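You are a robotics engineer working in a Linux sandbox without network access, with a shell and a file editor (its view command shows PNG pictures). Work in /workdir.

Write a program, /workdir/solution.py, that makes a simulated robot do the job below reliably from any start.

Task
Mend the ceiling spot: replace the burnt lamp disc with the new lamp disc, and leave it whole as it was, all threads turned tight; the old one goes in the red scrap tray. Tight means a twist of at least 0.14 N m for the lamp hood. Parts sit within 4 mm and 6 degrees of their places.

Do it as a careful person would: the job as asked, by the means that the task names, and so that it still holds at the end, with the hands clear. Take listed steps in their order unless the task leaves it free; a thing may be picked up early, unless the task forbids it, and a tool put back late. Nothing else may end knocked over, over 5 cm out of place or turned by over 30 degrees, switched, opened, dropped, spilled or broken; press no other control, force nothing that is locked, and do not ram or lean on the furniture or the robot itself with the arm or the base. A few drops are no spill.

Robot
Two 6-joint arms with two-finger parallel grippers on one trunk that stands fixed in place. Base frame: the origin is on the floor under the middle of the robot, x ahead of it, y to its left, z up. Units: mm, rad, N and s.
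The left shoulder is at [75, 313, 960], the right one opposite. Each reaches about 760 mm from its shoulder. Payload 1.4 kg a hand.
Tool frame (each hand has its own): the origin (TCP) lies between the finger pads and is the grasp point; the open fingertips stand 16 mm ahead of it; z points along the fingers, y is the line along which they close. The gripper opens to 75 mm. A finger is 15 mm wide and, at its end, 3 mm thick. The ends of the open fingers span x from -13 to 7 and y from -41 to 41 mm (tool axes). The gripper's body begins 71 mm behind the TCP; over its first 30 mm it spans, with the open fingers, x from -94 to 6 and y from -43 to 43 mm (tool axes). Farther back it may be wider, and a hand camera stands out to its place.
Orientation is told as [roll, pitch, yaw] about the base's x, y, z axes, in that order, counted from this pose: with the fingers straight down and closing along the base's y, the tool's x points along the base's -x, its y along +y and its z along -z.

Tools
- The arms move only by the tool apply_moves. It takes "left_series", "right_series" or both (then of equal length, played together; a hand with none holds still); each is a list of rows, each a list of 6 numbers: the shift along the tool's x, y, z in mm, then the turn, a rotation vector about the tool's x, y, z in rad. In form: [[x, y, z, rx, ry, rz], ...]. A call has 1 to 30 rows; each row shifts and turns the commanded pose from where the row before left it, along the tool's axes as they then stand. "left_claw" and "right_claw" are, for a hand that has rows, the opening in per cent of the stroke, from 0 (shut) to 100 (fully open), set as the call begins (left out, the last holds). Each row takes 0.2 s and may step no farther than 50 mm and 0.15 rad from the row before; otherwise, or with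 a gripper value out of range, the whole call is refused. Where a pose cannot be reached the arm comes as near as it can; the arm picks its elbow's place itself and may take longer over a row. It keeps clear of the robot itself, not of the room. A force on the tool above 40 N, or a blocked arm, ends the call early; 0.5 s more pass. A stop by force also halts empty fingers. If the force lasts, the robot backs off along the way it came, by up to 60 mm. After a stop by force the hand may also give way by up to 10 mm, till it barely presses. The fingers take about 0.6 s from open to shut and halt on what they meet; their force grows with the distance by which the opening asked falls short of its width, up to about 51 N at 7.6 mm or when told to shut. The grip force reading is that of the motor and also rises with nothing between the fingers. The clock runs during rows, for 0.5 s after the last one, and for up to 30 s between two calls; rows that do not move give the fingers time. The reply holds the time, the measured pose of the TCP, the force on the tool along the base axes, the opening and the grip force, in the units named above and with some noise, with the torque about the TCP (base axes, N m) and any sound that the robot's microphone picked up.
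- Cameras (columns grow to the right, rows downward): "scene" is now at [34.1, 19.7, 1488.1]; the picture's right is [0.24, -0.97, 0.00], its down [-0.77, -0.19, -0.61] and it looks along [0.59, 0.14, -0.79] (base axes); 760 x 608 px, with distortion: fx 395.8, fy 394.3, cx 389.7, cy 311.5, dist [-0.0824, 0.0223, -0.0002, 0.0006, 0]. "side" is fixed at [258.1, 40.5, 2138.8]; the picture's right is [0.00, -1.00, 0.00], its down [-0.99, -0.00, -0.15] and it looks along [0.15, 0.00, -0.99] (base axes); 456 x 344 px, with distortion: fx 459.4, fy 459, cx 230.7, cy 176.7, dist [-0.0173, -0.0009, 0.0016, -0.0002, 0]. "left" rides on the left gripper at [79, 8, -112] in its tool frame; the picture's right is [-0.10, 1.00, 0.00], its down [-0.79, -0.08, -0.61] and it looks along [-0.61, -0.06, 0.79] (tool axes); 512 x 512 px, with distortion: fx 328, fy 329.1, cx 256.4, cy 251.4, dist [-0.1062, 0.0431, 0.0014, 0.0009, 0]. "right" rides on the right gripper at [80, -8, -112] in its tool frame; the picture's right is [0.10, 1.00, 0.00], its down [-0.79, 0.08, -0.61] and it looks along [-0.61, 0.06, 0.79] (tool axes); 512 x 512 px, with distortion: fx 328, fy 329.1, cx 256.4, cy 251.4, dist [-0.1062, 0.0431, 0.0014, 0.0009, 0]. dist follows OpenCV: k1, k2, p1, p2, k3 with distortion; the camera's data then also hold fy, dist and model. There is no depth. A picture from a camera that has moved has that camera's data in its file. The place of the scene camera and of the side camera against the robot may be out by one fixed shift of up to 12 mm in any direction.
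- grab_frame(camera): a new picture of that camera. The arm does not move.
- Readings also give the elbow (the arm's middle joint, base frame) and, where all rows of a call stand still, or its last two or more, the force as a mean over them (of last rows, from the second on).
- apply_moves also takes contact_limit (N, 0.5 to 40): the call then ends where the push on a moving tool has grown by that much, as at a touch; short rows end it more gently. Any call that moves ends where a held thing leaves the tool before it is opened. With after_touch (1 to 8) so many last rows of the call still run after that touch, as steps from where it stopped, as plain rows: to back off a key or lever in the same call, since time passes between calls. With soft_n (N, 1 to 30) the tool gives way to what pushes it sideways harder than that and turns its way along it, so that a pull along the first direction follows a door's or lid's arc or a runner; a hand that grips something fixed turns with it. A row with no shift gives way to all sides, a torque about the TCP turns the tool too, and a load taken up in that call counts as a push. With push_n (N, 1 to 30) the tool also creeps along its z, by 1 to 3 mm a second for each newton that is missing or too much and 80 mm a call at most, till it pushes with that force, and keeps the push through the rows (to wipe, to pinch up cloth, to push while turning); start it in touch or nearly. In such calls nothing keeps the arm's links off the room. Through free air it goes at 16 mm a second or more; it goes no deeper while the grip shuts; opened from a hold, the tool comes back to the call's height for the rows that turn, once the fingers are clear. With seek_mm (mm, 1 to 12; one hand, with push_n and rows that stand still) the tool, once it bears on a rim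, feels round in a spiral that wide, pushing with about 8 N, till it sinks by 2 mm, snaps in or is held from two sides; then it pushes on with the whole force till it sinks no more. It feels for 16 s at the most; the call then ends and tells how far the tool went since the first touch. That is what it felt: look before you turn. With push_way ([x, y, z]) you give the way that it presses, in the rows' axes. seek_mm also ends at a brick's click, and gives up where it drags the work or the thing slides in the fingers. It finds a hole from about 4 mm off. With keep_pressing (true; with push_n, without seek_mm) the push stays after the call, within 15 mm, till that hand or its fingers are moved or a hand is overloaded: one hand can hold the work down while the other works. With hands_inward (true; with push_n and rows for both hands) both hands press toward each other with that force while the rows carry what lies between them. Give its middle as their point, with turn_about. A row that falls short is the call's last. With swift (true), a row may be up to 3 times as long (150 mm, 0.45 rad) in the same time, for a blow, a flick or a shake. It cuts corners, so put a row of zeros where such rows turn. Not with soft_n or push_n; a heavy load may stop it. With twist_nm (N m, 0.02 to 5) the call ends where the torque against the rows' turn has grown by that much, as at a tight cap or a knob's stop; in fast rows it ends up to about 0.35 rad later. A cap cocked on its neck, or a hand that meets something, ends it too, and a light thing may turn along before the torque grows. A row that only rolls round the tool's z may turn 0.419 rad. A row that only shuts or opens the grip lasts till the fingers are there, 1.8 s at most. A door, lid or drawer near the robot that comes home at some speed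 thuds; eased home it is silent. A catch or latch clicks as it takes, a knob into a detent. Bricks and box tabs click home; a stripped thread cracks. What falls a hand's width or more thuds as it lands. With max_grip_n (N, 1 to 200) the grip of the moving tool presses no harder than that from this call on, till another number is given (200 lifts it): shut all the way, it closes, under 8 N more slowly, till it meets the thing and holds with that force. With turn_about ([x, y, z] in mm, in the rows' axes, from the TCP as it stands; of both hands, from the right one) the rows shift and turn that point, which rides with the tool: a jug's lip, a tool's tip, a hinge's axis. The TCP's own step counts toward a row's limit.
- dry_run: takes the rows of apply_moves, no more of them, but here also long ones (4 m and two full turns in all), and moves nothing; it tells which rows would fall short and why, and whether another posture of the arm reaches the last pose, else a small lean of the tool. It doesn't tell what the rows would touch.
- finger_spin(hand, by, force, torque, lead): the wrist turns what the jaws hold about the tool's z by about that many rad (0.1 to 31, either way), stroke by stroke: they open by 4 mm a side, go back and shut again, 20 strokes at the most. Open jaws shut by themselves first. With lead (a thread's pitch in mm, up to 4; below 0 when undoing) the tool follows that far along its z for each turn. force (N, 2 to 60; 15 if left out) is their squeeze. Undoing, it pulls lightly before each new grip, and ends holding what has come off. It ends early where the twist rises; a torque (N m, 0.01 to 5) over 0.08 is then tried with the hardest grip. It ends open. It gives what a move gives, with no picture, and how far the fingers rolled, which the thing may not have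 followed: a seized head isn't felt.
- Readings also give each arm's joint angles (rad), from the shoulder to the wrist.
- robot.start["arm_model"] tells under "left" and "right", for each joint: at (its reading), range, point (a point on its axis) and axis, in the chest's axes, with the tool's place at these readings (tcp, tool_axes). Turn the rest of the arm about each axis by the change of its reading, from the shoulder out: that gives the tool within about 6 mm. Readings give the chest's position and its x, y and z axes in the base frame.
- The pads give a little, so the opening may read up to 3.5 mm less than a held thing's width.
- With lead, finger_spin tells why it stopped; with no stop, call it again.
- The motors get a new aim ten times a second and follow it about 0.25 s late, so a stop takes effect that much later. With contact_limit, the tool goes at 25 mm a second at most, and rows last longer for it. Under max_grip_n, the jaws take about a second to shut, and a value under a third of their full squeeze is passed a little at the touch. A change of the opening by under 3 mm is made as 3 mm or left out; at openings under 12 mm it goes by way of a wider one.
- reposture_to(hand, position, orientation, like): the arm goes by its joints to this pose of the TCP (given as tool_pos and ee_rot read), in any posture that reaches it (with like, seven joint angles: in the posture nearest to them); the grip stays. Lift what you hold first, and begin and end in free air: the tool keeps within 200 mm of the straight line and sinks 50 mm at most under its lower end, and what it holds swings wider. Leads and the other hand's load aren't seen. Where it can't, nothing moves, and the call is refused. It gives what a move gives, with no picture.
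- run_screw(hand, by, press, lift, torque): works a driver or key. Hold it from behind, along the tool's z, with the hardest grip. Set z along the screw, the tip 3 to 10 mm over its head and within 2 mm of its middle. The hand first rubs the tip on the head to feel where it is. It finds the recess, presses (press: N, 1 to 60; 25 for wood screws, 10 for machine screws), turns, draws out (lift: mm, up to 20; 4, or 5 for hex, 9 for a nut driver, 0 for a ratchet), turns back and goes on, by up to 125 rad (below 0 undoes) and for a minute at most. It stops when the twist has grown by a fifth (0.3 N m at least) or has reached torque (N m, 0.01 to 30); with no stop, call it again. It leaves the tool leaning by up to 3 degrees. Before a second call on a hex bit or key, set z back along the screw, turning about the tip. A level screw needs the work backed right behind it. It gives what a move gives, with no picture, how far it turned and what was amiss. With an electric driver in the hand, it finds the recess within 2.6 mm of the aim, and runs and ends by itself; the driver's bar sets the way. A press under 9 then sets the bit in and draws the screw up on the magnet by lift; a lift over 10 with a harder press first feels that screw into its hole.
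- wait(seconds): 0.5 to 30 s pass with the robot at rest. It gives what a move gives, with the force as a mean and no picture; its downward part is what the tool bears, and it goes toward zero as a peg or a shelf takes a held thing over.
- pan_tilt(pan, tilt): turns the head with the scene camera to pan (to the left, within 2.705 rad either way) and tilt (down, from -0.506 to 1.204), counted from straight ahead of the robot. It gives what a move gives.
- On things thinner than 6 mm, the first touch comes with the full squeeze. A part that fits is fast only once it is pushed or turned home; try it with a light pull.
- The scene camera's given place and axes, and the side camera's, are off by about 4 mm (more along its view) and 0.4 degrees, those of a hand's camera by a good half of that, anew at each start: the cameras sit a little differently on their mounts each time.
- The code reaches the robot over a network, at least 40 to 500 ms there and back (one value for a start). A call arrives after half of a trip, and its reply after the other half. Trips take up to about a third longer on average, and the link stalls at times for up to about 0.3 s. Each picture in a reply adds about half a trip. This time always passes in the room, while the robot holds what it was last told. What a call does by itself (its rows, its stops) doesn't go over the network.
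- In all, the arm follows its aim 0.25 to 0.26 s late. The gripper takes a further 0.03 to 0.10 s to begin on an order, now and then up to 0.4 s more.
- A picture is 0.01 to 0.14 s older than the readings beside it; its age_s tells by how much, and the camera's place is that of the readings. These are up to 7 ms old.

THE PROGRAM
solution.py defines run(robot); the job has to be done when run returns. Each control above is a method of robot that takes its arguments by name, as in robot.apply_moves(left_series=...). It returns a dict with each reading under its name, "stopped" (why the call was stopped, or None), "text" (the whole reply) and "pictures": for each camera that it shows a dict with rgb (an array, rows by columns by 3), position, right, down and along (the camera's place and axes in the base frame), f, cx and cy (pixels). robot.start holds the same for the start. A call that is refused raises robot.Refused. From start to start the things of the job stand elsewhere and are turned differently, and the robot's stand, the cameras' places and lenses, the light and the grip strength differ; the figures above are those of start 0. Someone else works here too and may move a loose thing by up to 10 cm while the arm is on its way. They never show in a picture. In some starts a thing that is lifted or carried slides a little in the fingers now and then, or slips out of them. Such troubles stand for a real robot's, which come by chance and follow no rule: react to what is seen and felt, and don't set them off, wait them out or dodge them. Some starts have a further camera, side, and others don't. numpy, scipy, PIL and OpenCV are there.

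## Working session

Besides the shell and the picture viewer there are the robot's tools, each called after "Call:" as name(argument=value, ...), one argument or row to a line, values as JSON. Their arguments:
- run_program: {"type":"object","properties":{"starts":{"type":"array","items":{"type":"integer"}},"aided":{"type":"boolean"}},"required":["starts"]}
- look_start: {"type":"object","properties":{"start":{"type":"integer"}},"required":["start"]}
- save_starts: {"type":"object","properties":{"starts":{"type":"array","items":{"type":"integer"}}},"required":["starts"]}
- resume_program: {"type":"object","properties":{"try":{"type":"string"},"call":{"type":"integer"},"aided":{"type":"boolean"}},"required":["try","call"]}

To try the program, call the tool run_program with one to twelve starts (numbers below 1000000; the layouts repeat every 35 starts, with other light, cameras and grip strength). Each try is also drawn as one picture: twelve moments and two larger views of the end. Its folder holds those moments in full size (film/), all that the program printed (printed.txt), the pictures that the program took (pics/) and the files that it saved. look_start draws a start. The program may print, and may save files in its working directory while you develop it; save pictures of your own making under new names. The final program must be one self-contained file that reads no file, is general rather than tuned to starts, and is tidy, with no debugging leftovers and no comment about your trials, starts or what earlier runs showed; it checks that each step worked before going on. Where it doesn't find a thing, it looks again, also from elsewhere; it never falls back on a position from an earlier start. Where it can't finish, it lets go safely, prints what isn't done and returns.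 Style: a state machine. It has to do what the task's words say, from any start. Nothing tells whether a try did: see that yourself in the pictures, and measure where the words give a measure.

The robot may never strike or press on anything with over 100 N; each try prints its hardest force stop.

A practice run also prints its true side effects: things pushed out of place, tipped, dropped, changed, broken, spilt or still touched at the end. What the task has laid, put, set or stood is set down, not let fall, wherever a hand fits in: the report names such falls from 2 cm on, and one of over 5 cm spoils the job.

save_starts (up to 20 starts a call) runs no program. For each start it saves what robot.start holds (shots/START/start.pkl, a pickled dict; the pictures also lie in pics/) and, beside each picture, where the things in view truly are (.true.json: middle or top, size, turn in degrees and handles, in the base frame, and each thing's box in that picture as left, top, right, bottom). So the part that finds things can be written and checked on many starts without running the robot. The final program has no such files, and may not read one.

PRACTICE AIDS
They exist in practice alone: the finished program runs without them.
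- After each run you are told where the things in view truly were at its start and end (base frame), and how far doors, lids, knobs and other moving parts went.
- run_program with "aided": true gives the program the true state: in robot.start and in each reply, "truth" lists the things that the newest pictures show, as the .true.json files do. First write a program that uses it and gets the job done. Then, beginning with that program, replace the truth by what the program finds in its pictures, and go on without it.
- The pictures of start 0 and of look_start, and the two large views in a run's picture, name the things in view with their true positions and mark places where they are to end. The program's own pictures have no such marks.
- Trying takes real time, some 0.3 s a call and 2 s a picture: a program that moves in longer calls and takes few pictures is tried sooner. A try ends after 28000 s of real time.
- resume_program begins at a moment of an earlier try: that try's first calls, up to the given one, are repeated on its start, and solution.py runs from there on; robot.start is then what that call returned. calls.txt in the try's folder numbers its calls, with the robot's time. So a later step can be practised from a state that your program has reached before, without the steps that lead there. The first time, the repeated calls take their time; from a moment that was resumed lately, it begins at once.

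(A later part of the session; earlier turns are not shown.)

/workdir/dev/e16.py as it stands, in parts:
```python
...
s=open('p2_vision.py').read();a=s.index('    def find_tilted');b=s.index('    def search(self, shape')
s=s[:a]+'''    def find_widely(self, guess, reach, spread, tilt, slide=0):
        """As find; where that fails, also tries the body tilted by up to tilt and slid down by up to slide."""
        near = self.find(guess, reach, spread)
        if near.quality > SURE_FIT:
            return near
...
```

```bash
cd /workdir/dev; cat p2b_hand.py p2c_parts.py p4_room.py p5_plan.py
```

```text
class Blocks:
    """Convex solids, given by their faces in a frame, that hide things from a camera."""

    def __init__(self, solids, p=np.zeros(3), R=np.eye(3)):
        self.solids, self.p, self.R = solids, p, R

    def hides(self, points, eye, grow=0.0):
        X, d = (points - self.p) @ self.R, (eye - points) @ self.R
        hidden = np.zeros(len(X), bool)
        for faces in self.solids:
            rate = d @ faces[:, :3].T
            t = (grow - faces[:, 3] - X @ faces[:, :3].T) / np.where(np.abs(rate) < 1e-9, 1e-9, rate)
            hidden |= np.where(rate < 0, t, 0).max(1).clip(0) < np.where(rate < 0, 1, t).min(1).clip(max=1)
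        return hidden


# ---------------------------------------------------------------- the robot's own shape

OPEN = 75.0
PARK_YAW = {"left": 0.45, "right": 0.0}
PARKED_HAND = Shape(solids=[(80, 15, 100), (115, 100, 340)])
CAMERA = np.array([79.0, 0.0, -112.0])
PLATE_CORNER = np.array([168.0, 436.0, 850.0])
PLATE = Blocks([ConvexHull(list(itertools.product((-200, 162), (-432, 432), (846, 850)))).equations])
PALM = ConvexHull(list(itertools.product((-94, 11), (-70, 70), (-60, -101)))).equations
FINGER = ConvexHull([[7, 0, 16], [7, 3, 16], [-9, 0, 15], [-9, 3, 15], [4, 10, -8], [10, 23, -51],
                     [8, 0, -71], [8, 27, -71], [-76, 0, -71], [-76, 27, -71]]).equations


def hand_blocks(p, R, gap):
    finger = FINGER - np.outer(FINGER[:, 1], [0, 0, 0, gap / 2])
    return Blocks([finger, finger * [1, -1, 1, 1], PALM], p, R)


def hand_balls(gap):
    """Balls (x, y, z, radius; tool frame) that cover the fingers, palm, camera and wrist."""
    half = [[-1, gap / 2 + 1, 9, 7], [-8, gap / 2 + 3, -14, 11], [-6, gap / 2 + 9, -42, 15],
            [-42, gap / 2 + 9, -52, 15], [-10, 50, -85, 20], [-75, 50, -85, 22]]
    middle = [[*CAMERA, 21], [40, 0, -125, 20], [-44, 0, -120, 45], [-44, 0, -166, 42]]
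    return np.vstack([half, np.array(half) * [1, -1, 1, 1], middle])


def pad_tip(lean):
    """The lowest part of the finger pads, in the tool's frame."""
    return np.array([np.interp(lean, (-0.6, 0, 0.6), (-6, -1, 4)), 0, 15.5])


def grip_pose(point, yaw, lean):
    R = attitude(yaw, lean)
    return point - R @ pad_tip(lean), R


# ---------------------------------------------------------------- the lamp's parts

FLANGE = Shape([(45.15, 7.6, 1, "all"), (44.9, -0.2, 0, "near"), (29, 35.6, 0, "near")],
               solids=[(44.3, 0.5, 7), (28, 8, 38.5)])
NECK = Shape([(29, 39, 0, "all")], solids=[(24.5, 38, 50.8)])
PIN = Shape([(25, 51.2, 0, "all"), (5.4, 57.3, 0, "far"), (5.7, 52.3, 0, "near")], solids=[(4.5, 51, 56.5)])
DISC = Shape([(23.3, 12, 0, "all"), (15.05, 18, 0, "all"), (23.1, -0.2, 0, "near")],
             [(23.3, 1, 11)], [(22.6, 0.5, 11.5), (14.5, 11.5, 17.5)])
REFLECTOR = Shape([(23.3, 24, 0, "all"), (19.5, 24, 0, "all"), (23.3, 0, 0, "near")],
                  [(23.3, 1, 23)], [(22.8, 0.5, 23.5)])
LENS = Shape([(23.3, 16.9, 0, "all"), (19.5, 16.9, 0, "all"), (23.3, 6, 0, "near")],
             [(23.3, 7, 16)], [(17, 0.5, 6.5), (22.8, 6.5, 16.4)])
LOUVRE = Shape([(23.3, 15.8, -1, "far"), (23.3, 15.8, 0, "near"), (16, 15.8, -1, "all"), (23.3, 5.9, 0, "near")],
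               [(23.3, 6.5, 15)], [(17, 0.5, 6.4), (22.8, 6.4, 15.2)])
HOOD = Shape([(28.1, 73, 0, "all"), (20.8, 73.1, -1, "all"), (20.8, 69.5, 0, "far"), (29, -0.1, 0, "all")],
             [(29.1, 3, 70)], [(27.8, 0.5, 68.5)])
HOOD_TUBE = Shape([(28.6, 0, 0, "all"), (28.6, 73, 0, "all")], HOOD.walls, [(27.8, 0.5, 72.5)])
HOOD_GROOVES = Shape([(29.1, h, 0, "all") for h in range(4, 14)], solids=HOOD_TUBE.solids)
TRAY = Shape(solids=[(72, 0, 22)])
TRAY_SIZE, TRAY_FLOOR = np.array([120.0, 90.0]), 4.0
HOOD_TIGHT, HOOD_LOOSE, THREAD = 40.5, 45.0, 3 * 2 * np.pi
TABLE_GUESS = 740.0
HOVER = 22.0


class Part:
    """A piece of the lamp, or a pile of pieces that is carried as one.

    grip: where the fingertips take it, over its own foot.
    seat: where its foot belongs, over the base's foot.
    entry: the height of its foot at which it begins to slip over what is under it.
    stops: heights between these two at which its place is checked on the way down.
    slide: how far it may slide down in the fingers before it falls.
    body: where it was last seen.
    """

    def __init__(self, name, shape, height, grip, seat, entry, stops=(), width=46.6, weight=0.1):
        self.name, self.shape, self.height, self.width, self.weight = name, shape, height, width, weight
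        self.grip, self.seat, self.entry, self.stops = grip, seat, entry, stops
        self.pieces, self.slide, self.body = [self], height - grip, None

    def headroom(self):
        """How far the hand has to rise from its grip to be well clear of the part."""
        return self.height - self.grip + HOVER

    def hover(self):
        """How high over things the part is carried."""
        return self.slide + 12

    def grasp(self, body):
        """Where the fingertips belong; a lying part is taken a little under its axis."""
        return body.point(self.grip) - (0 if body.stands() else 7) * UP


def piled(pieces, floor):
    """The shape of pieces that sit on one another, counted from the height floor."""
    shapes = [piece.shape.covered() for piece in pieces[:-1]] + [pieces[-1].shape]
    return sum((shape.raised(piece.seat - floor) for piece, shape in zip(pieces, shapes)), Shape())


def pile(pieces):
    first, last = pieces[0], pieces[-1]
    if first is last:
        return first
    part = Part(" with ".join(piece.name for piece in pieces), piled(pieces, first.seat),
                last.seat + last.height - first.seat, first.grip, first.seat, first.entry,
                weight=sum(piece.weight for piece in pieces))
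    part.pieces, part.slide = pieces, first.slide
    return part


# ---------------------------------------------------------------- the table

def distance_inside(mask, step):
    return step * cv2.distanceTransform(np.pad(mask, 1).astype(np.uint8), cv2.DIST_L2, 5)[1:-1, 1:-1]


def is_white(view, body, radius, height):
    """Whether a ring on the body is brighter and cooler than the table round it."""
    change = view.usual_tint(view.ring(body, radius, height)) - view.usual_tint(view.ring(body, radius + 18, 0))
    return change[0] > 0.12 and -0.7 < change[2] < -0.06 and change[1] > -0.3


def envelope(body):
    """An upright shape round a body that stands or lies."""
    if body.stands():
        return body
    return Body(Shape(solids=[(body.shape.radius() + 10, 0, body.highest() - body.lowest())]),
                at_height(body.middle(), body.lowest()))


def on_table(view, body):
    """Whether there is mostly bare table round the body."""
    body = envelope(body)
    around = view.ring(body, body.shape.radius() + 12, 0)
    return len(around) > 5 and view.is_wood(around).mean() > 0.5


def shown_share(view, body):
    body = envelope(body)
    return len(view.ring(body, body.shape.radius(), body.shape.top() + 1)) / 36


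class Tray:
    """The red tray, found as the rectangle that covers most red and least of anything else."""

    STEP = 2.0

    def __init__(self, view, centre, reach):
        points = grid(centre + 11 * UP, reach + 80, reach + 80, self.STEP)
        seen, tint = view.shows(points), view.tint(points)
        lit = seen & (tint[..., 0] >= np.percentile(tint[seen][:, 0], 60))
        red = seen & (tint[..., 1] > np.median(tint[lit][:, 1]) + 0.33)
        red = cv2.morphologyEx(np.uint8(red), cv2.MORPH_CLOSE, np.ones((5, 5)))
        cv2.drawContours(red, cv2.findContours(red, cv2.RETR_EXTERNAL, cv2.CHAIN_APPROX_SIMPLE)[0], -1, 1, cv2.FILLED)
        votes = np.where(seen, 2.0 * red - 1, 0).astype(np.float32)
        cells, yaws = grid(np.zeros(3), 80, 80, self.STEP), np.arange(0, np.pi, np.pi / 24)
        covers = [self.inset(cells, yaw) > 0 for yaw in yaws]
        scores = np.array([cv2.filter2D(votes, -1, np.float32(c / c.sum()), borderType=cv2.BORDER_CONSTANT)
                           for c in covers])
        best = np.unravel_index(scores.argmax(), scores.shape)
        near = np.linalg.norm(points - points[best[1:]], axis=-1) < 25
        k, i, j = np.nonzero((scores > scores[best] - 0.02) & near)
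        self.yaw = np.angle(np.exp(2j * yaws[k]).sum()) / 2
        self.body = Body(TRAY, at_height(points[i, j].mean(0), centre[2]), quality=float(scores[best]))

    def holds_disc(self, view):
        def inside(view, body):
            floor = view.usual_tint(view.ring(body, 31, 0))
            return (self.inset(body.foot - self.body.foot, self.yaw) > 15
                    and view.usual_tint(view.ring(body, 17, 12))[1] < floor[1] - 0.15)

        body = view.search(DISC, self.body.point(TRAY_FLOOR), 45, inside)
        return bool(body and body.quality > 0.45)

    @staticmethod
    def inset(offset, yaw):
        """How far a point, given from the tray's middle, lies inside its rim."""
        return (TRAY_SIZE / 2 - np.abs(offset @ rot(UP * yaw))[..., :2]).min(-1)


class Room:
    """Where the table is bare and what stands up from it, from one picture of the scene camera.

    What stands up is taken to rise from its outline as a slope for the hand, as a wall for the forearm.
    """

    STEP, SLOPE, WALL, TALLEST = 4.0, 2.2, 12.0, 285.0

    def __init__(self, view, table, known):
        self.table = table
        self.points = grid(np.array([500.0, 60.0, table]), 400, 600, self.STEP)
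        view.blockers = [PLATE] + known
        seen, wood = view.shows(self.points), view.is_wood(self.points)
        lit = view.tint(self.points)[..., 0] > view.wood[0] - 0.6
        self.bare = distance_inside(cv2.medianBlur(np.uint8(seen & wood), 3), self.STEP)
        self.strange = cv2.morphologyEx(np.uint8(seen & ~wood), cv2.MORPH_OPEN, np.ones((5, 5)))
        tall = cv2.morphologyEx(np.uint8(seen & ~wood & lit), cv2.MORPH_OPEN, np.ones((3, 3)))
        tall = cv2.morphologyEx(tall, cv2.MORPH_CLOSE, np.ones((9, 9))) & (self.points[..., 0] > 215)
        outside = distance_inside(np.pad(1 - tall, 40, "edge"), self.STEP)[40:-40, 40:-40]
        self.depth = distance_inside(tall, self.STEP) - outside

    def lookup(self, layer, points):
        cell = np.rint((points - self.points[0, 0])[..., :2] / self.STEP).astype(int)
        cell = cell.clip(0, np.array(layer.shape) - 1)
        return layer[cell[..., 0], cell[..., 1]]

    def small_things(self):
        """The places of patches of a part's size that are neither table nor a known body."""
        _, _, stats, middles = cv2.connectedComponentsWithStats(self.strange)
        small = stats[:, 2:4].max(1) * self.STEP < 150
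        return [self.points[int(i), int(j)] for j, i in middles[small]]

    def near_table(self, point):
        return bool((self.bare[np.linalg.norm((self.points - point)[..., :2], axis=-1) < 90] > 8).any())

    def clearance(self, balls, p, R, bodies):
        """The least distance of balls in the tool's frame from the robot, the bodies and all else."""
        X, radius = p + balls[:, :3] @ R.T, balls[:, 3]
        height = X[:, 2] - self.table
        slope = np.where(balls[:, 2] < -150, self.WALL, self.SLOPE)
        steep = (height - slope * self.lookup(self.depth, X)) / np.hypot(1, slope)
        gaps = [np.maximum(steep, height - self.TALLEST), np.where(balls[:, 2] < -60, height, np.inf)]
        mirrored = np.c_[X[:, 0], np.abs(X[:, 1]), X[:, 2]]
        gaps.append(np.linalg.norm((mirrored - PLATE_CORNER).clip(0), axis=1))
        gaps.append(np.linalg.norm(mirrored - np.c_[[SHOULDER["left"][:2]] * len(X), X[:, 2].clip(max=960)], axis=1) - 55)
        for body in bodies:
            Y = (X - body.foot) @ body.axes().T
            for r, low, high in body.shape.solids:
                out = np.c_[np.hypot(Y[:, 0], Y[:, 1]) - r, np.maximum(Y[:, 2] - high, low - Y[:, 2])]
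                gaps.append(np.linalg.norm(out.clip(0), axis=1))
        return float((np.min(gaps, 0) - radius).min())


# ---------------------------------------------------------------- planning

LEANS = (0.26, 0.4, 0.1, 0.55, -0.05, 0.68, -0.2, 0.8, -0.35, -0.5)
TURNS = sorted(np.arange(-8, 9) * 0.2, key=abs)

Carry = namedtuple("Carry", "cost arm lean_from yaw_from lean_to yaw_to goal")
Sweep = namedtuple("Sweep", "cost arm lean yaw low high")
NO_CARRY = Carry(np.inf, None, 0, 0, 0, 0, None)


class Site:
    """Where a part is taken or left: its foot there, the headroom it needs, and what belongs to the place."""

    def __init__(self, kind, foot, rise, own=None, long_side=None, turns=TURNS):
        self.kind, self.foot, self.rise, self.own = kind, foot, rise, own
        self.long_side, self.turns, self.stances = long_side, turns, {}


class Planner:
    """Chooses arms, hand attitudes, free places and paths that keep clear of everything."""

    def __init__(self, room, arms, bodies):
        self.room, self.arms, self.bodies = room, arms, bodies

    def others(self, *own):
        return [body for body in self.bodies if body not in own]

    def gap(self, arm, p, R, balls, bodies):
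        parked = [Body(PARKED_HAND, other.rest(240)) for other in self.arms if other is not arm]
        return self.room.clearance(np.vstack([balls, arm.forearm(p, R)]), p, R, bodies + parked)

    def strain(self, arm, p, R, balls, bodies):
        """0 for a pose with room to spare, more near a limit, infinite beyond one."""
        spare = arm.margin(p, R)
        gap = self.gap(arm, p, R, balls, bodies) if spare > 0 else 0
        return max(0, 1 - spare / 0.15) ** 2 + 2 * max(0, 1 - gap / 25) ** 2 if gap > 3 else np.inf

    @staticmethod
    def hidden_share(p, R, points):
        """How much of some points the robot's plate hides from the hand's camera."""
        return PLATE.hides(points, p + R @ CAMERA, 4.0).mean()

    def stance(self, arm, part, site, lean):
        """The cost and yaw of the best way to hold a part at a site with this arm and lean."""
        if (arm, lean) not in site.stances:
            balls, bodies, best = hand_balls(OPEN), self.others(site.own), (np.inf, 0.0)
            top = grid(site.foot + part.height * UP, 18, 18, 9).reshape(-1, 3)
            for turn in site.turns:
                yaw = arm.bearing(site.foot) + turn
                cost = 0.4 * turn**2 + (0 if site.long_side is None else 0.5 * np.cos(yaw - site.long_side) ** 2)
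                p, R = grip_pose(site.foot + part.grip * UP, yaw, lean)
                cost += arm.dislike(p, R) + (4 if site.kind == "base" else 2) * arm.stretch(p, R) ** 2
                cost += 3 * self.hidden_share(p, R, top) ** 2 + 2 * self.hidden_share(p + site.rise * UP, R, top) ** 2
                for height in (site.rise, 0, site.rise / 2):
                    cost += self.strain(arm, p + height * UP, R, balls, bodies) / 2 if cost < best[0] else 0
                best = min(best, (cost, yaw))
            site.stances[arm, lean] = best
        return site.stances[arm, lean]

    @staticmethod
    def effort(arm, lean):
        return 4 * (lean - LEANS[0]) ** 2 + 0.5 * (not arm.calibrated)

    def direct(self, part, start, goal):
        best = NO_CARRY
        for arm, lean in itertools.product(self.arms, LEANS):
            cost = self.effort(arm, lean) + (60 * max(0, lean - 0.55, -0.1 - lean) ** 2 if goal.kind == "base" else 0)
            if cost < best.cost:
                first, yaw_from = self.stance(arm, part, start, lean)
                second, yaw_to = self.stance(arm, part, goal, lean) if cost + first < best.cost else (np.inf, 0)
                if cost + first + second < best.cost:
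                    best = Carry(cost + first + second, arm, lean, yaw_from, lean, yaw_to, goal)
        return best

    def free_sites(self, part, near):
        """Bare places on the table with their costs, the roomy and near ones first."""
        points, bare = self.room.points[::3, ::3], self.room.bare[::3, ::3] - part.width / 2
        reach = np.min([np.linalg.norm((points - s)[..., :2], axis=-1) for s in SHOULDER.values()], 0)
        usable = (bare > 14) & (reach < 600)
        points = points[usable]
        costs = 3 * (1 - bare[usable] / 55).clip(0) ** 2 + np.linalg.norm((points - near)[:, :2], axis=1) / 400
        taken = []
        for k in costs.argsort():
            if all(span(points[k], other) > 30 for other in taken):
                taken.append(points[k])
                yield costs[k], Site("table", points[k], part.headroom(), turns=(0, -0.5, 0.5, -1, 1))

    def carry(self, part, start, goal=None):
        """The next carry toward goal: straight there, or to a free place if it has to change hands or grip."""
        best = self.direct(part, start, goal) if goal else NO_CARRY
        for cost, site in self.free_sites(part, (start.foot + (goal or start).foot) / 2):
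            cost += 1.5 if goal else 0
            if cost >= best.cost:
                break
            leg = self.direct(part, start, site)
            if goal and cost + leg.cost < best.cost:
                cost += self.direct(part, site, goal).cost
            if cost + leg.cost < best.cost:
                best = leg._replace(cost=cost + leg.cost)
        if best.arm is None:
            raise Trouble("no arm can carry the %s" % part.name)
        return best

    def righting(self, part):
        """A carry that tips a lying part up on to its foot, or else lays it where that is easier."""
        body, best = part.body, NO_CARRY
        grasp, goals = part.grasp(body) - part.grip * UP, []
        for cost, site in itertools.islice(self.free_sites(part, grasp), 30):
            stood = Site("table", site.foot, 40, turns=(0, -0.7, 0.7, -1.3, 1.3))
            laid = Site("table", at_height(site.foot, grasp[2]), 50, turns=(-1.3, 1.3))
            far = min(span(site.foot, shoulder) for shoulder in SHOULDER.values()) / 200
            goals += [(cost, stood, np.pi / 2), (cost + 1.5, stood, np.pi / 2 - 0.3), (cost + 5 + far, laid, 0)]
        goals.sort(key=lambda goal: goal[0])
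        for arm, sense, lean in itertools.product(self.arms, (1, -1), np.arange(-0.75, 1.0, 0.11)):
            along = sense * body.axis @ rot(UP * arm.bearing(grasp))
            start = Site("table", grasp, 60, body, turns=[np.arctan2(along[1], along[0])])
            first, yaw_from = self.stance(arm, part, start, lean)
            for cost, site, tip in goals:
                cost += first + 0.5 * (not arm.calibrated)
                if cost >= best.cost:
                    break
                second, yaw_to = self.stance(arm, part, site, lean + sense * tip)
                if cost + second < best.cost:
                    best = Carry(cost + second, arm, lean, yaw_from, lean + sense * tip, yaw_to, site)
        if best.arm is None:
            raise Trouble("no arm can stand the %s up" % part.name)
        return best

    def resting_place(self, arm):
        """A free site for the part that an arm holds and the hand's orientation there, or None."""
        part, lean, best = arm.hold.part, arm.hold.lean(), (np.inf, None, 0.0)
        for cost, site in self.free_sites(part, self.bodies[0].foot):
            if cost >= best[0]:
                break
            strain, yaw = self.stance(arm, part, site, lean)
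            if cost + strain < best[0]:
                best = (cost + strain, site, yaw)
        return best[1] and (best[1], attitude(best[2], lean))

    def sweep(self, part, site):
        """The arm, lean and range of yaw for turning a part about its axis."""
        best, balls, bodies = Sweep(np.inf, None, 0, 0, 0, 0), hand_balls(OPEN), self.others(site.own)
        for arm, lean in itertools.product(self.arms, LEANS):
            cost, yaw = self.stance(arm, part, site, lean)
            cost += self.effort(arm, lean)
            if cost >= best.cost:
                continue
            ends = []
            for step in (-0.1, 0.1):
                end = yaw
                while abs(end + step - arm.bearing(site.foot)) < 1.35 and self.strain(
                        arm, *grip_pose(site.foot + part.grip * UP, end + step, lean), balls, bodies) < 1:
                    end += step
                ends.append(end)
            cost += 2.6 / max(ends[1] - ends[0], 1e-3) - 1
            if cost < best.cost and ends[1] - ends[0] > 0.7:
                best = Sweep(cost, arm, lean, yaw, *ends)
        if best.arm is None:
            raise Trouble("no arm can turn the %s" % part.name)
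        return best

    def vantage(self, arm, point, turn, lean, distances=(200, 240, 290, 350)):
        """A pose from which the hand's camera sees a point past the fingers, or None."""
        R = attitude(arm.bearing(point) + turn, lean)
        for distance, angle in itertools.product(distances, (0.4, 0.7)):
            p = point - R @ (CAMERA + distance * np.array([-np.sin(angle), 0, np.cos(angle)]))
            flaw = arm.dislike(p, R) + self.hidden_share(p, R, grid(point, 20, 20, 20).reshape(-1, 3))
            if p[2] > point[2] + 50 and flaw < 0.6 and self.strain(arm, p, R, arm.balls(), self.bodies) < 0.6:
                return p, R
        return None

    def path(self, arm, goal_p, goal_R):
        """Waypoints to a pose: the shortest way round or over what stands between."""
        (p, R), balls, best = arm.pose(), arm.balls(), (np.inf, None)
        ends = [(arm.margin(*pose), self.gap(arm, *pose, balls, self.bodies)) for pose in ((p, R), (goal_p, goal_R))]
        least_spare, least_gap = np.minimum(np.min(ends, 0) - [0.02, 3], [0, 5])
        for ways in (self.arches, self.detours):
            for waypoints in ways(arm, goal_p, goal_R):
                cost = np.linalg.norm(np.diff([p] + [q for q, _ in waypoints], axis=0), axis=1).sum() / 100
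                for pose in arm.route(waypoints, 20, 0.15):
                    if cost < best[0]:
                        gap = self.gap(arm, *pose, balls, self.bodies) if arm.margin(*pose) >= least_spare else -np.inf
                        cost += np.inf if gap < least_gap else 2 * max(0, 1 - gap / 30) ** 2 + 0.2 * arm.dislike(*pose)
                if cost < best[0]:
                    best = (cost, waypoints)
            if best[1]:
                return best[1]
        arm.mishaps += 2 * [(goal_p, goal_R)]
        raise Trouble("no clear path for the %s arm" % arm.side)

    @staticmethod
    def arches(arm, goal_p, goal_R):
        """Ways that go up, across and down, at several heights and drawn in toward the shoulder or not."""
        p, R = arm.pose()
        low, top = sorted((p[2], goal_p[2]))
        stations = ((p, R), ((p + goal_p) / 2, between(R, goal_R, 0.5)), (goal_p, goal_R))
        for height, pull in itertools.product(((low + top) / 2, (low + 3 * top) / 4, top, top + 40, top + 90, top + 140),
                                              (0, 50, 110, -50)):
            yield [(at_height(q, height) - pull * unit(level(q - SHOULDER[arm.side])), turned)
                   for k, (q, turned) in enumerate(stations) if q[2] < height - 1 or k == 1] + [(goal_p, goal_R)]

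    @staticmethod
    def detours(arm, goal_p, goal_R):
        """Ways by three waypoints that are scattered round and over the straight line."""
        (p, R), chance = arm.pose(), np.random.default_rng(len(arm.mishaps))
        for _ in range(300):
            yield [(p + share * (goal_p - p) + level(chance.normal(0, scatter, 2)) + chance.uniform(0, 150) * UP,
                    between(R, goal_R, share) @ rot(EY * chance.normal(0, scatter / 250)))
                   for share, scatter in ((0, 20), (0.5, 60), (1, 20))] + [(goal_p, goal_R)]
```

```bash
cd /workdir/dev; cat p3_arm.py; cat devtools.py; cat lg.sh rs.sh; cat t27.py
```

```text
# ---------------------------------------------------------------- arm control

DEAD_BAND = np.array([5.0, 22.0, 14.0, 14.0, 11.0, 11.0]) / 1000
DRIFT = np.r_[[0.06] * 3, [0.00025] * 3, 0.005 * DEAD_BAND]
LEAST_STEP = np.array([1.0, 1.0, 1.0, 2.0, 2.0, 4.0]) / 1000
PLAY = np.array([3.2, 1.8, 0.7, 0.7, 2.0, 1.7]) / 1000
STIFFNESS = np.array([80.0, 80.0, 80.0, 10.0, 10.0, 10.0]) * 1000
OUT_OF_REACH = "out of reach"


class Trouble(Exception):
    """A step did not work out; the state machine decides what comes next."""


def eased(poses):
    """The poses after the first, with the last step split so that the arm slows down before it stops."""
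    (p, R), (end_p, end_R) = poses[-2:]
    turn = rotvec(end_R @ R.T)
    shares = (0.55, 0.85) if np.linalg.norm(end_p - p) > 6 or np.linalg.norm(turn) > 0.03 else ()
    return poses[1:-1] + [(p + k * (end_p - p), rot(k * turn) @ R) for k in shares] + poses[-1:]


class Calibration:
    """Estimates what lies between the motors' readings and the true hand and camera.

    State: joint offsets, joint flex under the hand's weight, the camera's shift and turn on
    its mount, and the foot of the upright thing that serves as the target.
    """

    def __init__(self, side, foot=np.zeros(3), across=0.0, height=0.0):
        self.side, self.sightings, self.agreeing = side, [], 0
        self.x = self.first_guess = np.r_[np.zeros(9), 0.008, 0.005, np.zeros(7), foot]
        self.sigma = np.r_[[0.012] * 3, [0.045] * 3, 0, 0.001, 0.002, 0.008, 0.008, 0,
                           [2.0] * 3, [0.003] * 3, across, across, height]

    def weight_torque(self, q):
        points, axes, R = chain(self.side, q)
        return (np.cross(points[5] + 50 * R[:, 2] - points[:-1], -0.012 * UP) * axes).sum(1)

    def joint_error(self, q):
        return self.x[:6] + self.x[6:12] * self.weight_torque(q)

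    def sensitivity(self, q, eye, point):
        """How a thing that the camera sees at point shifts and turns with the state."""
        points, axes, R = chain(self.side, q)
        joints = np.vstack([np.cross(axes, point - points[:-1]).T, axes.T])
        mount = np.block([[R, np.cross(R.T, point - eye).T], [np.zeros((3, 3)), R]])
        return np.hstack([joints, joints * self.weight_torque(q), mount, -np.eye(6, 3)])

    def observe(self, q, eye, body, shift):
        """Adds a sighting, and filters them all anew, the best fits first, without those that disagree."""
        H = self.sensitivity(q, eye - shift, body.foot - shift)[:5]
        miss = np.r_[self.x[18:] + shift - body.foot, turn_onto(body.axis, UP)[:2]]
        noise = body.cov[:5, :5] + np.diag(np.square([0.5, 0.5, 0.5, 0.0015, 0.0015]))
        self.sightings.append((body.quality, H, miss + H @ self.x, noise))
        self.x, P, self.agreeing = self.first_guess, np.diag(self.sigma**2), 0
        for _, H, measured, noise in sorted(self.sightings, key=lambda sighting: -sighting[0]):
            residual, S = measured - H @ self.x, H @ P @ H.T + noise
            if residual @ np.linalg.solve(S, residual) < 40:
                gain = np.linalg.solve(S, H @ P).T
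                self.x, P, self.agreeing = self.x + gain @ residual, P - gain @ S @ gain.T, self.agreeing + 1


class Hold:
    """A part in the fingers: where it was taken, and its foot and axis in the tool's frame."""

    def __init__(self, part, body, p, R):
        self.part, self.origin = part, body.foot
        self.settle(body, p, R)

    def settle(self, body, p, R):
        self.foot, self.axis = R.T @ (body.foot - p), R.T @ body.axis

    def body(self, p, R):
        return Body(self.part.shape, p + R @ self.foot, R @ self.axis)

    def lean(self):
        return float(np.arctan2(-self.axis[0], -self.axis[2]))

    def balls(self):
        across = Body(self.part.shape, self.foot, self.axis).axes()[:2] * (self.part.width / 2 - 6)
        rims = [self.foot + h * self.axis + heading(a)[:2] @ across
                for a in np.arange(6) * np.pi / 3 for h in (6 - self.part.slide, self.part.height - 6)]
        return np.c_[rims, np.full(len(rims), 7.0)]


class Arm:
    """One arm, driven joint by joint so that friction and play can be allowed for.

    Poses given to it and taken from it are true ones, by its calibration.
    mishaps: poses where a step went wrong.
    """

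    def __init__(self, robot, side):
        self.robot, self.side = robot, side
        self.cal, self.calibrated, self.hold, self.wood = Calibration(side), False, None, None
        self.band, self.shift, self.mishaps = DEAD_BAND.copy(), np.zeros(3), []
        self.way, self.slack, self.load, self.trim = np.zeros((4, 6))
        self.doubt = np.diag(np.r_[[1.5] * 3, [0.004] * 3, 0.25 * DEAD_BAND] ** 2)
        self.read(robot.start)
        self.aim = self.motors.copy()

    def read(self, reply):
        roll, pitch, yaw = reply[self.side + "_ee_rot"]
        self.read_R = rot(UP * yaw) @ rot(EY * pitch) @ rot(EX * roll) @ DOWN
        self.read_p = np.array(reply[self.side + "_tool_pos"], float)
        self.motors = inverse(self.side, self.read_p, self.read_R)
        self.gap = reply[self.side + "_finger_gap"]
        self.force = np.array(reply.get(self.side + "_mean force", reply[self.side + "_ft_force"]))
        self.torque = np.array(reply[self.side + "_ft_torque"])

    def joints(self):
        return self.motors + self.slack + self.cal.joint_error(self.motors)

    def pose(self):
        p, R = forward(self.side, self.joints())
        return p + self.shift, R

    def margin(self, p, R):
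        """How far (rad) a pose stays inside the joints' usable range."""
        q = inverse(self.side, p - self.shift, R)
        return float(min((q - JOINT_LOW).min(), (JOINT_HIGH - q).min()))

    def stretch(self, p, R):
        """How far (rad) the elbow is straighter than is good for small moves."""
        return max(0.0, 1.25 - inverse(self.side, p - self.shift, R)[2])

    def dislike(self, p, R):
        return sum(np.exp(-(np.linalg.norm(p - at) / 70) ** 2 - np.sum(rotvec(R @ turned.T) ** 2) / 0.25**2)
                   for at, turned in self.mishaps)

    def forearm(self, p, R):
        """Balls (tool frame) round the wrist and forearm for a pose."""
        elbow, wrist = chain(self.side, inverse(self.side, p - self.shift, R))[0][2:4] + self.shift
        return np.c_[(np.linspace(wrist, elbow + 40 * UP, 4)[:3] - p) @ R, np.full(3, 45.0)]

    def bearing(self, point):
        d = point - SHOULDER[self.side]
        return float(np.arctan2(d[1], d[0]))

    def rest(self, out):
        """A point this far from the shoulder in the direction in which the arm is parked."""
        return SHOULDER[self.side] + out * heading(PARK_YAW[self.side])

    def place(self, point):
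        p, R = self.pose()
        return p + R @ point

    def local(self, point):
        p, R = self.pose()
        return R.T @ (point - p)

    def held(self):
        return self.hold.body(*self.pose())

    def bringing(self, foot, R):
        """The pose, turned about as R, that brings the held part to foot, as upright as the arm's reach allows."""
        tilt = turn_onto(R @ self.hold.axis, UP)
        poses = [(foot - turned @ self.hold.foot, turned) for turned in (rot(k * tilt) @ R for k in (1, 0.7, 0.4, 0))]
        return next((pose for pose in poses if self.margin(*pose) > -0.03), poses[0])

    def balls(self):
        """Balls round the hand and its load; wider ones while it is not known where the hand truly is."""
        hand = hand_balls(self.gap) + [0, 0, 0, 0 if self.cal.agreeing > 2 else 14]
        return np.vstack([hand] + ([self.hold.balls()] if self.hold else []))

    def look(self):
        view = View(self.robot.grab_frame(camera=self.side)["pictures"][self.side])
        p, R = self.pose()
        view.eye = p + R @ (self.read_R.T @ (view.eye - self.read_p) + self.cal.x[12:15])
        view.axes = view.axes @ (R @ rot(self.cal.x[15:18]) @ self.read_R.T).T
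        view.blockers += [hand_blocks(p, R, self.gap), PLATE]
        view.wood, view.deepest_shade = self.wood, -2.2
        return view

    def send(self, aims, **options):
        """Plays joint aims as rows. Gives the reason if the robot did not carry them out."""
        rows, (p, R) = [], forward(self.side, self.aim)
        for start, end in zip([self.aim] + aims, aims):
            goal_p, goal_R = forward(self.side, end)
            n = int(max(np.linalg.norm(goal_p - p) / 46, np.linalg.norm(rotvec(R.T @ goal_R)) / 0.14)) + 1
            for k in range(1, n + 1):
                next_p, next_R = forward(self.side, start + (end - start) * k / n)
                rows.append(np.r_[R.T @ (next_p - p), rotvec(R.T @ next_R)].tolist())
                p, R = next_p, next_R
        self.aim = aims[-1]
        for part in np.array_split(rows, -(-len(rows) // 30)):
            reply = self.robot.apply_moves(**{self.side + "_series": part.tolist()}, **options)
            self.read(reply)
            if reply["stopped"] or OUT_OF_REACH in reply["text"]:
                self.aim, self.way, self.load = self.motors.copy(), np.zeros(6), np.zeros(6)
                self.doubt += np.diag(100 * DRIFT**2)
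                return reply["stopped"] or OUT_OF_REACH
        return None

    def follow(self, poses, press=0.0, touching=False, lean_on=np.zeros(6)):
        """Leads the hand through poses; each joint is aimed ahead by its friction and play.

        press: a downward force (N). lean_on: a further force and torque (N, N mm).
        """
        before, lag = self.motors, self.aim - self.motors - self.load
        motors, slack, way, run, aims = before, self.slack, self.way, np.zeros(6), []
        wrench = lean_on + np.eye(6)[2] * ((self.hold.part.weight if self.hold else 0) - press)
        for p, R in poses:
            q = inverse(self.side, p - self.shift, R)
            if (q < JOINT_LOW - 0.09).any() or (q > JOINT_HIGH + 0.06).any():
                raise Trouble("a pose is out of the %s arm's reach" % self.side)
            step = q - self.cal.joint_error(q) - motors - slack
            moving = np.abs(step) > LEAST_STEP
            run = np.where(moving & (np.sign(step) != way), 0, run) + moving * np.abs(step)
            way = np.where(moving, np.sign(step), way)
            motors = np.where(moving, motors + slack + step + PLAY * way, motors)
            slack = np.where(moving, -PLAY * way, slack)
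            self.trim = np.where(way == self.way, self.trim, 0)
            lag = np.where(moving, way * self.band + self.trim, lag)
            load = wrench @ jacobian(self.side, q) / STIFFNESS
            aims.append(motors + lag + load)
        self.way, self.load = way, load
        stopped = self.send(aims + aims[-1:])
        self.slack = np.where(run > 0.02, slack, np.clip(self.slack + before - self.motors, -PLAY, PLAY))
        if stopped == OUT_OF_REACH:
            self.mishaps += 2 * [self.pose(), poses[-1]]
            passed = np.abs(np.array(aims) - self.motors).max(1).argmin()
            self.send(aims[:passed][::-1] + [before] * 2)
        if stopped:
            raise Trouble("the %s arm was stopped: %s" % (self.side, stopped))
        self.doubt += np.diag(DRIFT**2 * (1 + 2 * press + 20 * min(np.abs(self.motors - before).max(), 1.0)))
        if not press and not touching:
            self.learn_friction(run > 0.5 * self.band + 0.002, aims[-1] - aims[max(-len(aims), -2)])

    def learn_friction(self, ran, speed):
        """Kalman step, by the joints that ran, for where the commanded pose truly lies and how far they trail it."""
        to_joints = np.linalg.inv(jacobian(self.side, self.motors))
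        scatter = 1.5**2 * to_joints[:, :3] @ to_joints[:, :3].T + np.diag((0.35 * DEAD_BAND) ** 2 + (0.1 * speed) ** 2)
        H = np.c_[to_joints, np.diag(self.way)][ran]
        gain = self.doubt @ H.T @ np.linalg.inv(H @ self.doubt @ H.T + scatter[np.ix_(ran, ran)])
        change = gain @ self.excess_lag()[ran]
        self.aim = self.aim - to_joints @ change[:6]
        self.band = np.clip(self.band + change[6:], 0.4 * DEAD_BAND, 2 * DEAD_BAND)
        self.doubt = self.doubt - gain @ H @ self.doubt
        self.trim = self.trim + 0.45 * ran * (self.excess_lag() - self.trim)

    def excess_lag(self):
        return self.aim - self.motors - self.load - self.way * self.band

    def route(self, waypoints, step, turn):
        poses, (p, R) = [], self.pose()
        for goal_p, goal_R in waypoints:
            w = rotvec(goal_R @ R.T)
            n = int(max(np.linalg.norm(goal_p - p) / step, np.linalg.norm(w) / turn)) + 1
            poses += [(p + (goal_p - p) * k / n, rot(w * k / n) @ R) for k in range(1, n + 1)]
            p, R = goal_p, goal_R
        return poses

    def move(self, *waypoints, step=28.0, turn=0.1, touching=False):
        self.follow(eased([self.pose()] + self.route(waypoints, step, turn)), touching=touching)

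    def rise(self, height, step=12.0):
        p, R = self.pose()
        self.move((p + height * UP, R), step=step)

    def glide(self, point, goal, touching=False, upright=False):
        """Lowers a point of the tool's frame to a goal, sideways first. The hand turns with the arm's swing,
        so that the joints which would only make tiny steps stay still; upright also rights what it holds."""
        p, R = self.pose()
        now = p + R @ point
        tilt = turn_onto(R @ self.hold.axis, UP) if upright else np.zeros(3)
        righted = rot(0.7 * tilt) @ R
        if 0.014 < np.linalg.norm(tilt) < 0.12 and self.margin(goal - righted @ point, righted) > -0.03:
            R = righted
        R = rot(UP * (self.bearing(goal) - self.bearing(now))) @ R
        early = at_height(goal, now[2] + (goal[2] - now[2]) * 0.4)
        step = max(3.0, (now[2] - goal[2]) / 4)
        self.follow(self.route([(early - R @ point, R), (goal - R @ point, R)], step, 0.1), touching=touching)

    def claw(self, opening):
        before = self.motors
        stopped = self.send([self.aim], **{self.side + "_claw": min(100.0, 100 * opening / OPEN)})
        self.slack = np.clip(self.slack + before - self.motors, -PLAY, PLAY)
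        if stopped:
            raise Trouble("the %s arm was stopped: %s" % (self.side, stopped))




# ======== development only
import pickle,time,sys,traceback
np.set_printoptions(precision=2,suppress=True,linewidth=190)
import types
_print=print;_log=open('log.txt','w')
def log(*a): _print(*a,file=_log,flush=True)
SAID=[]
def print(*a): SAID.append('#%d %s'%(SPY.n,' '.join(map(str,a))));log('#%d'%SPY.n,*a)
class Spy:
    def __init__(s,robot):
        s._r=robot;s.start=robot.start;s.Refused=robot.Refused;s.truth=robot.start.get('truth');s.n=0;s.last=robot.start;s.pics=0;s.seen={}
    def __getattr__(s,name):
        def f(**kw):
            r=getattr(s._r,name)(**kw);s.n+=1;s.pics+=name=='grab_frame'
            if 'truth' in r:
                s.truth=r['truth']
                if name=='grab_frame':s.tell()
            if 'clock' in r:s.last=r
            extra=[l for l in r['text'].split('\n') if not l.startswith(('left_','right_','chest','head','clock','left joints','right joints','taken'))]
            if extra:log('  !',s.n,name,extra)
            if any('leant' in l or 'force' in l for l in extra):SAID.append('#%d %s'%(s.n,extra))
            return r
        return f
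    def tell(s):
        out=[]
        for t in s.truth or []:
            if any(w in t['name'] for w in('lamp','reflector','lens','louvre','tray')):
                v=np.array(t.get('centre',t.get('top'))+[t['yaw'],t.get('tilt',0)]);n=t['name'].replace('spot lamp ','').replace('lamp ','')
                if n not in s.seen or np.abs(v-s.seen[n]).max()>0:out.append('%s %d %d %d y%d t%d'%(n,*v))
                s.seen[n]=v
        if out:log('    T',s.n,' | '.join(out))
def brief(x):
    if isinstance(x,Seating):return 'e%.0f rise %.1f %s %s'%(x.evidence,x.rise,x.good,brief(x.body))
    if isinstance(x,Body):return 'B%s ax%s q%.2f e%.0f'%(x.foot.round(1),(x.axis[:2]*100).round(1),x.quality,x.evidence)
    if isinstance(x,Part):return '+'.join(p.name[:5] for p in x.pieces)
    if isinstance(x,Arm):return x.side
    if isinstance(x,Site):return '%s%s'%(x.kind,x.foot.round())
    if isinstance(x,(float,np.floating)):return '%.2f'%x
    if isinstance(x,(tuple,list)) and len(x)>10:return '..'
    if isinstance(x,(tuple,list)):return '('+' '.join(brief(y) for y in x)+')'
    if isinstance(x,np.ndarray):return str(x) if x.ndim==1 else ''
    if isinstance(x,(View,Shape)) or callable(x):return ''
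    return str(x)
def trace(cls,name,args=True,after=None,indent='  '):
    f=getattr(cls,name)
    def g(self,*a,**k):
        try:r=f(self,*a,**k)
        except Trouble as e:
            log(indent+name,SPY.n,'TROUBLE',e);raise
        log(indent+name,SPY.n,brief(a) if args else '','->',brief(r),after(self,*a) if after else '');return r
    g.__name__=name;setattr(cls,name,g)
def state(name):
    f=getattr(Job,name)
    def g(self):
        log('==',name,SPY.n,'t=%.0f'%SPY.last['clock'])
        if name!='survey' and name!='decide':
            rb=self.robot;self.robot=None
            for a in self.arms:a.robot=None
            pl=self.planner;ov=self.overview;self.planner=self.overview=None
            try:pickle.dump(self,open('job%d.pkl'%SPY.n,'wb'))
            except Exception as e:log('no pickle',e)
            self.robot=rb;self.planner=pl;self.overview=ov
            for a in self.arms:a.robot=rb
        return f(self)
    g.__name__=name;setattr(Job,name,g)
_look=Arm.look
def look(self):
    v=_look(self);b=v.blockers[0];v.name='v%03d'%SPY.n
    pickle.dump(dict(jpg=cv2.imencode('.png',v.rgb)[1],position=v.eye,right=v.axes[0],down=v.axes[1],along=v.axes[2],f=v.focal[0],fy=v.focal[1],cx=v.centre[0],cy=v.centre[1],dist=v.dist,hand=(b.p,b.R,self.gap),truth=SPY.truth),open(v.name+'.pkl','wb'));return v
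Arm.look=look
SENDS=[];_send=Arm.send
def send(self,aims,**k):
    a0,m0=self.aim.copy(),self.motors.copy();r=_send(self,aims,**k)
    SENDS.append(dict(n=SPY.n,side=self.side,a0=a0,m0=m0,aims=np.array(aims),m1=self.motors.copy(),load=self.load.copy(),band=self.band.copy(),way=self.way.copy(),stop=r,by=[sys._getframe(i).f_code.co_name for i in (1,2,3,4)],F=self.force,T=self.torque));return r
Arm.send=send
_find=View.find
def find(self,guess,reach,spread):
    b=_find(self,guess,reach,spread)
    if sys._getframe(1).f_code.co_name not in('search','<listcomp>','<genexpr>'):log('      find',SPY.n,sys._getframe(1+(sys._getframe(1).f_code.co_name=='find_widely')).f_code.co_name,'r%d'%reach,brief(b),'d',(b.foot-guess.foot).round(1))
    return b
View.find=find
for n in 'survey inspect stand_up search learn_arm unscrew take_off scrap put_on tighten put_aside finish recover give_up'.split():state(n)
trace(View,'search',indent='      ');trace(Planner,'carry');trace(Planner,'righting');trace(View,'edginess',args=False);trace(Room,'small_things');trace(Planner,'sweep')
trace(Job,'calibrate',after=lambda s,a,*_:'%s %s %s band %s'%((a.cal.x[:12]*1000).round(),a.cal.x[12:15],a.cal.x[18:],(a.band*1000).round()))
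trace(Job,'measure');trace(Job,'place_part',indent='    ');trace(Tray,'holds_disc',args=False);trace(Job,'slip_on',after=lambda s,a,*_:'foot %s F%s'%(a.held().foot-s.spot.foot,a.force))
trace(Job,'turn_hood',args=False,after=lambda s,w,y,p,*_:'yaw %.2f by %.2f press %.0f F%s T%s turns %.2f'%(facing(w.arm.pose()[1]),y,p,w.arm.force,w.arm.torque[:2],s.thread/2/np.pi))
trace(Job,'see_hold',args=False,indent='    ',after=lambda s,a:'%s %s gap %.1f'%(a.hold.foot,a.hold.axis*100,a.gap))
def gl(a,pt,g,*_):
    m=a.place(pt)-g;b=a.bearing(g);return '%s z%.1f miss r%.1f t%.1f z%.1f'%(sys._getframe(2).f_code.co_name,g[2]-740,m@heading(b),m@heading(b+np.pi/2),m[2])
trace(Arm,'glide',args=False,indent='    ',after=gl)
trace(Arm,'claw',indent='    ',after=lambda a,o:'gap %.1f'%a.gap)
trace(Tray,'__init__',args=False,indent='      tray',after=lambda t,*a:'%s yaw %.0f'%(brief(t.body),np.degrees(t.yaw)))
_run=run
MOST_TROUBLES=8
def run(robot):
    global SPY
    _m=types.ModuleType(__name__);_m.__dict__.update(globals());sys.modules[__name__]=_m
    SPY=Spy(robot);t=time.process_time()
    try:_run(SPY)
    except Exception:print(traceback.format_exc())
    print('end clock %.0f pics %d cpu %.0f'%(SPY.last['clock'],SPY.pics,time.process_time()-t))
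    pickle.dump(SENDS,open('sends.pkl','wb'))
    for l in SAID if len(SAID)<7 else SAID[:3]+['... %d more'%(len(SAID)-6)]+SAID[-3:]:_print(l[-700:] if 'Traceback' in l else l[:130])
#!/bin/bash
# lg.sh run from to [exclude-regex]
python3 - "$@" <<'PY'
import sys,re
run,a,b=sys.argv[1],int(sys.argv[2]),int(sys.argv[3]);ex=sys.argv[4] if len(sys.argv)>4 else 'find_things|find_spot|tray__|claw'
n=0
for l in open('/workdir/runs/%s/log.txt'%run):
    m=re.match(r'\s*(?:==)?\s*[#!]?\s*[A-Za-z_]*\s*(\d+)',l)
    if m:n=int(m.group(1))
    if a<=n<=b and not re.search(ex,l):
        l=re.sub(r'\s+',' ',l.strip()).replace('-> None ','').replace('[ ','[').replace(' ]',']').replace('reflector with lens and louvre','optics');print(l[:170])
PY
#!/bin/bash
# rs.sh RUN N [extra]
cd /workdir/dev; ./build.sh "x_resume.py $3"; echo "RESUME='/workdir/runs/$1/job$2.pkl';MOST_TROUBLES=${MT:-6}" >> ../solution.py
import sys
ims=[]
for f in sys.argv[2:]:
    v=loadv('/workdir/runs/'+f+'.pkl');im=(255*(v.rgb/255.)**.65).astype('uint8')[::-1,::-1,::-1].copy();cv2.putText(im,f,(4,16),0,.5,(0,255,255),1);ims.append(im)
sheet(ims,int(sys.argv[1]),'/tmp/s.png')
```

```bash
cd /workdir; ls runs | tail -30; cat runs/039_start46/printed.txt; ls runs/039_start46/pics | sed -n 1,400p | tr '\n' ' ' | cut -c1-3000
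```

```text
036_start33
036_start34
037_start22
038_start10
038_start33
038_start35
038_start36
038_start37
038_start38
038_start39
038_start40
038_start41
038_start42
038_start43
038_start44
039_start45
039_start46
039_start47
039_start48
039_start49
039_start50
039_start51
039_start52
039_start53
039_start54
039_start55
039_start56
040_start46
040_start47
040_start52
Trouble in put_on: the new disc is not where it was
Trouble in put_on: the new disc is not where it was
Trouble in search: the left arm was stopped: out of reach
Trouble in search: not found: new disc
Trouble in search: not found: new disc
Trouble in search: the left arm was stopped: out of reach
Trouble in search: not found: new disc
Trouble in search: not found: new disc
Trouble in search: not found: new disc
Trouble in search: not found: new disc
Trouble in search: not found: new disc
Trouble in search: not found: new disc
Trouble in search: not found: new disc
Trouble in search: not found: new disc
Trouble in search: not found: new disc
Trouble in search: not found: new disc
Not done: the new disc is not in place; the reflector is not in place; the lens is not in place; the louvre is not in place; the hood is not in place; the hood is not tightened
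000_left.json 000_left.png 000_right.json 000_right.png 000_scene.json 000_scene.png 000_side.json 000_side.png 005_scene.json 005_scene.png 008_left.json 008_left.png 010_left.json 010_left.png 013_left.json 013_left.png 015_left.json 015_left.png 018_left.json 018_left.png 020_left.json 020_left.png 023_left.json 023_left.png 025_left.json 025_left.png 028_left.json 028_left.png 031_scene.json 031_scene.png 034_left.json 034_left.png 036_left.json 036_left.png 038_left.json 038_left.png 041_left.json 041_left.png 052_left.json 052_left.png 060_left.json 060_left.png 068_left.json 068_left.png 076_left.json 076_left.png 084_left.json 084_left.png 092_left.json 092_left.png 099_left.json 099_left.png 110_scene.json 110_scene.png 112_left.json 112_left.png 114_left.json 114_left.png 116_left.json 116_left.png 119_left.json 119_left.png 121_left.json 121_left.png 124_left.json 124_left.png 132_scene.json 132_scene.png 134_left.json 134_left.png 136_left.json 136_left.png 138_left.json 138_left.png 141_left.json 141_left.png 143_left.json 143_left.png 146_left.json 146_left.png 154_scene.json 154_scene.png 156_right.json 156_right.png 158_right.json 158_right.png 161_right.json 161_right.png 163_right.json 163_right.png 165_right.json 165_right.png 167_right.json 167_right.png 169_right.json 169_right.png 172_right.json 172_right.png 174_right.json 174_right.png 176_right.json 176_right.png 178_right.json 178_right.png 180_right.json 180_right.png 182_right.json 182_right.png 184_right.json 184_right.png 188_right.json 188_right.png 193_right.json 193_right.png 197_scene.json 197_scene.png 199_left.json 199_left.png 201_left.json 201_left.png 203_left.json 203_left.png 210_scene.json 210_scene.png 212_left.json 212_left.png 215_scene.json 215_scene.png 217_left.json 217_left.png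 219_left.json 219_left.png 221_left.json 221_left.png 223_left.json 223_left.png 230_scene.json 230_scene.png 232_scene.json 232_scene.png 234_left.json 234_left.png 237_scene.json 237_scene.png 239_scene.json 239_scene.png 241_scene.json 241_scene.png 243_left.json 243_left.png 250_scene.json 250_scene.png 252_scene.json 252_scene.png 254_scene.json 254_scene.png 256_left.json 256_left.png 259_scene.json 259_scene.png 261_scene.json 261_scene.png 263_scene.json 263_scene.png 265_left.json 265_left.png 267_left.json 267_left.png 269_left.json 269_left.png 271_left.json 271_left.png 273_left.json 273_left.png 276_left.json 276_left.png 278_left.json 278_left.png 280_left.json 280_left.png 282_left.json 282_left.png 284_left.json 284_left.png 287_right.json 287_right.png 290_right.json 290_right.png 292_right.json 292_right.png 294_right.json 294_right.png 296_right.json 296_right.png 302_scene.json 302_scene.png 304_scene.json 304_scene.png 306_scene.json 306_scene.png 308_left.json 308_left.png 311_scene.json 311_scene.png 313_scene.json 313_scene.png 315_scene.json 315_scene.png 317_left.json 317_left.png 319_left.json 319_left.png 321_left.json 321_left.png 323_left.json 3
```

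```bash
cd /workdir; python3 - <<'E'
import cv2,numpy as np
ims=[]
for n in ['197_scene','199_left','201_left','203_left','212_left','217_left','219_left','221_left','223_left']:
    im=cv2.imread('runs/039_start46/pics/%s.png'%n)
    if 'scene' in n: im=cv2.resize(im[96:608,124:636],(512,512))
    else: im=im[::-1,::-1].copy()
    im=(255*(im/255.)**.65).astype('uint8');cv2.putText(im,n,(4,16),0,.5,(0,255,255),1);ims.append(im)
S=np.vstack([np.hstack(ims[i:i+3]) for i in (0,3,6)]);cv2.imwrite('/tmp/s.png',cv2.resize(S,None,fx=.85,fy=.85,interpolation=cv2.INTER_AREA))
E
```

```text
(no output)
```

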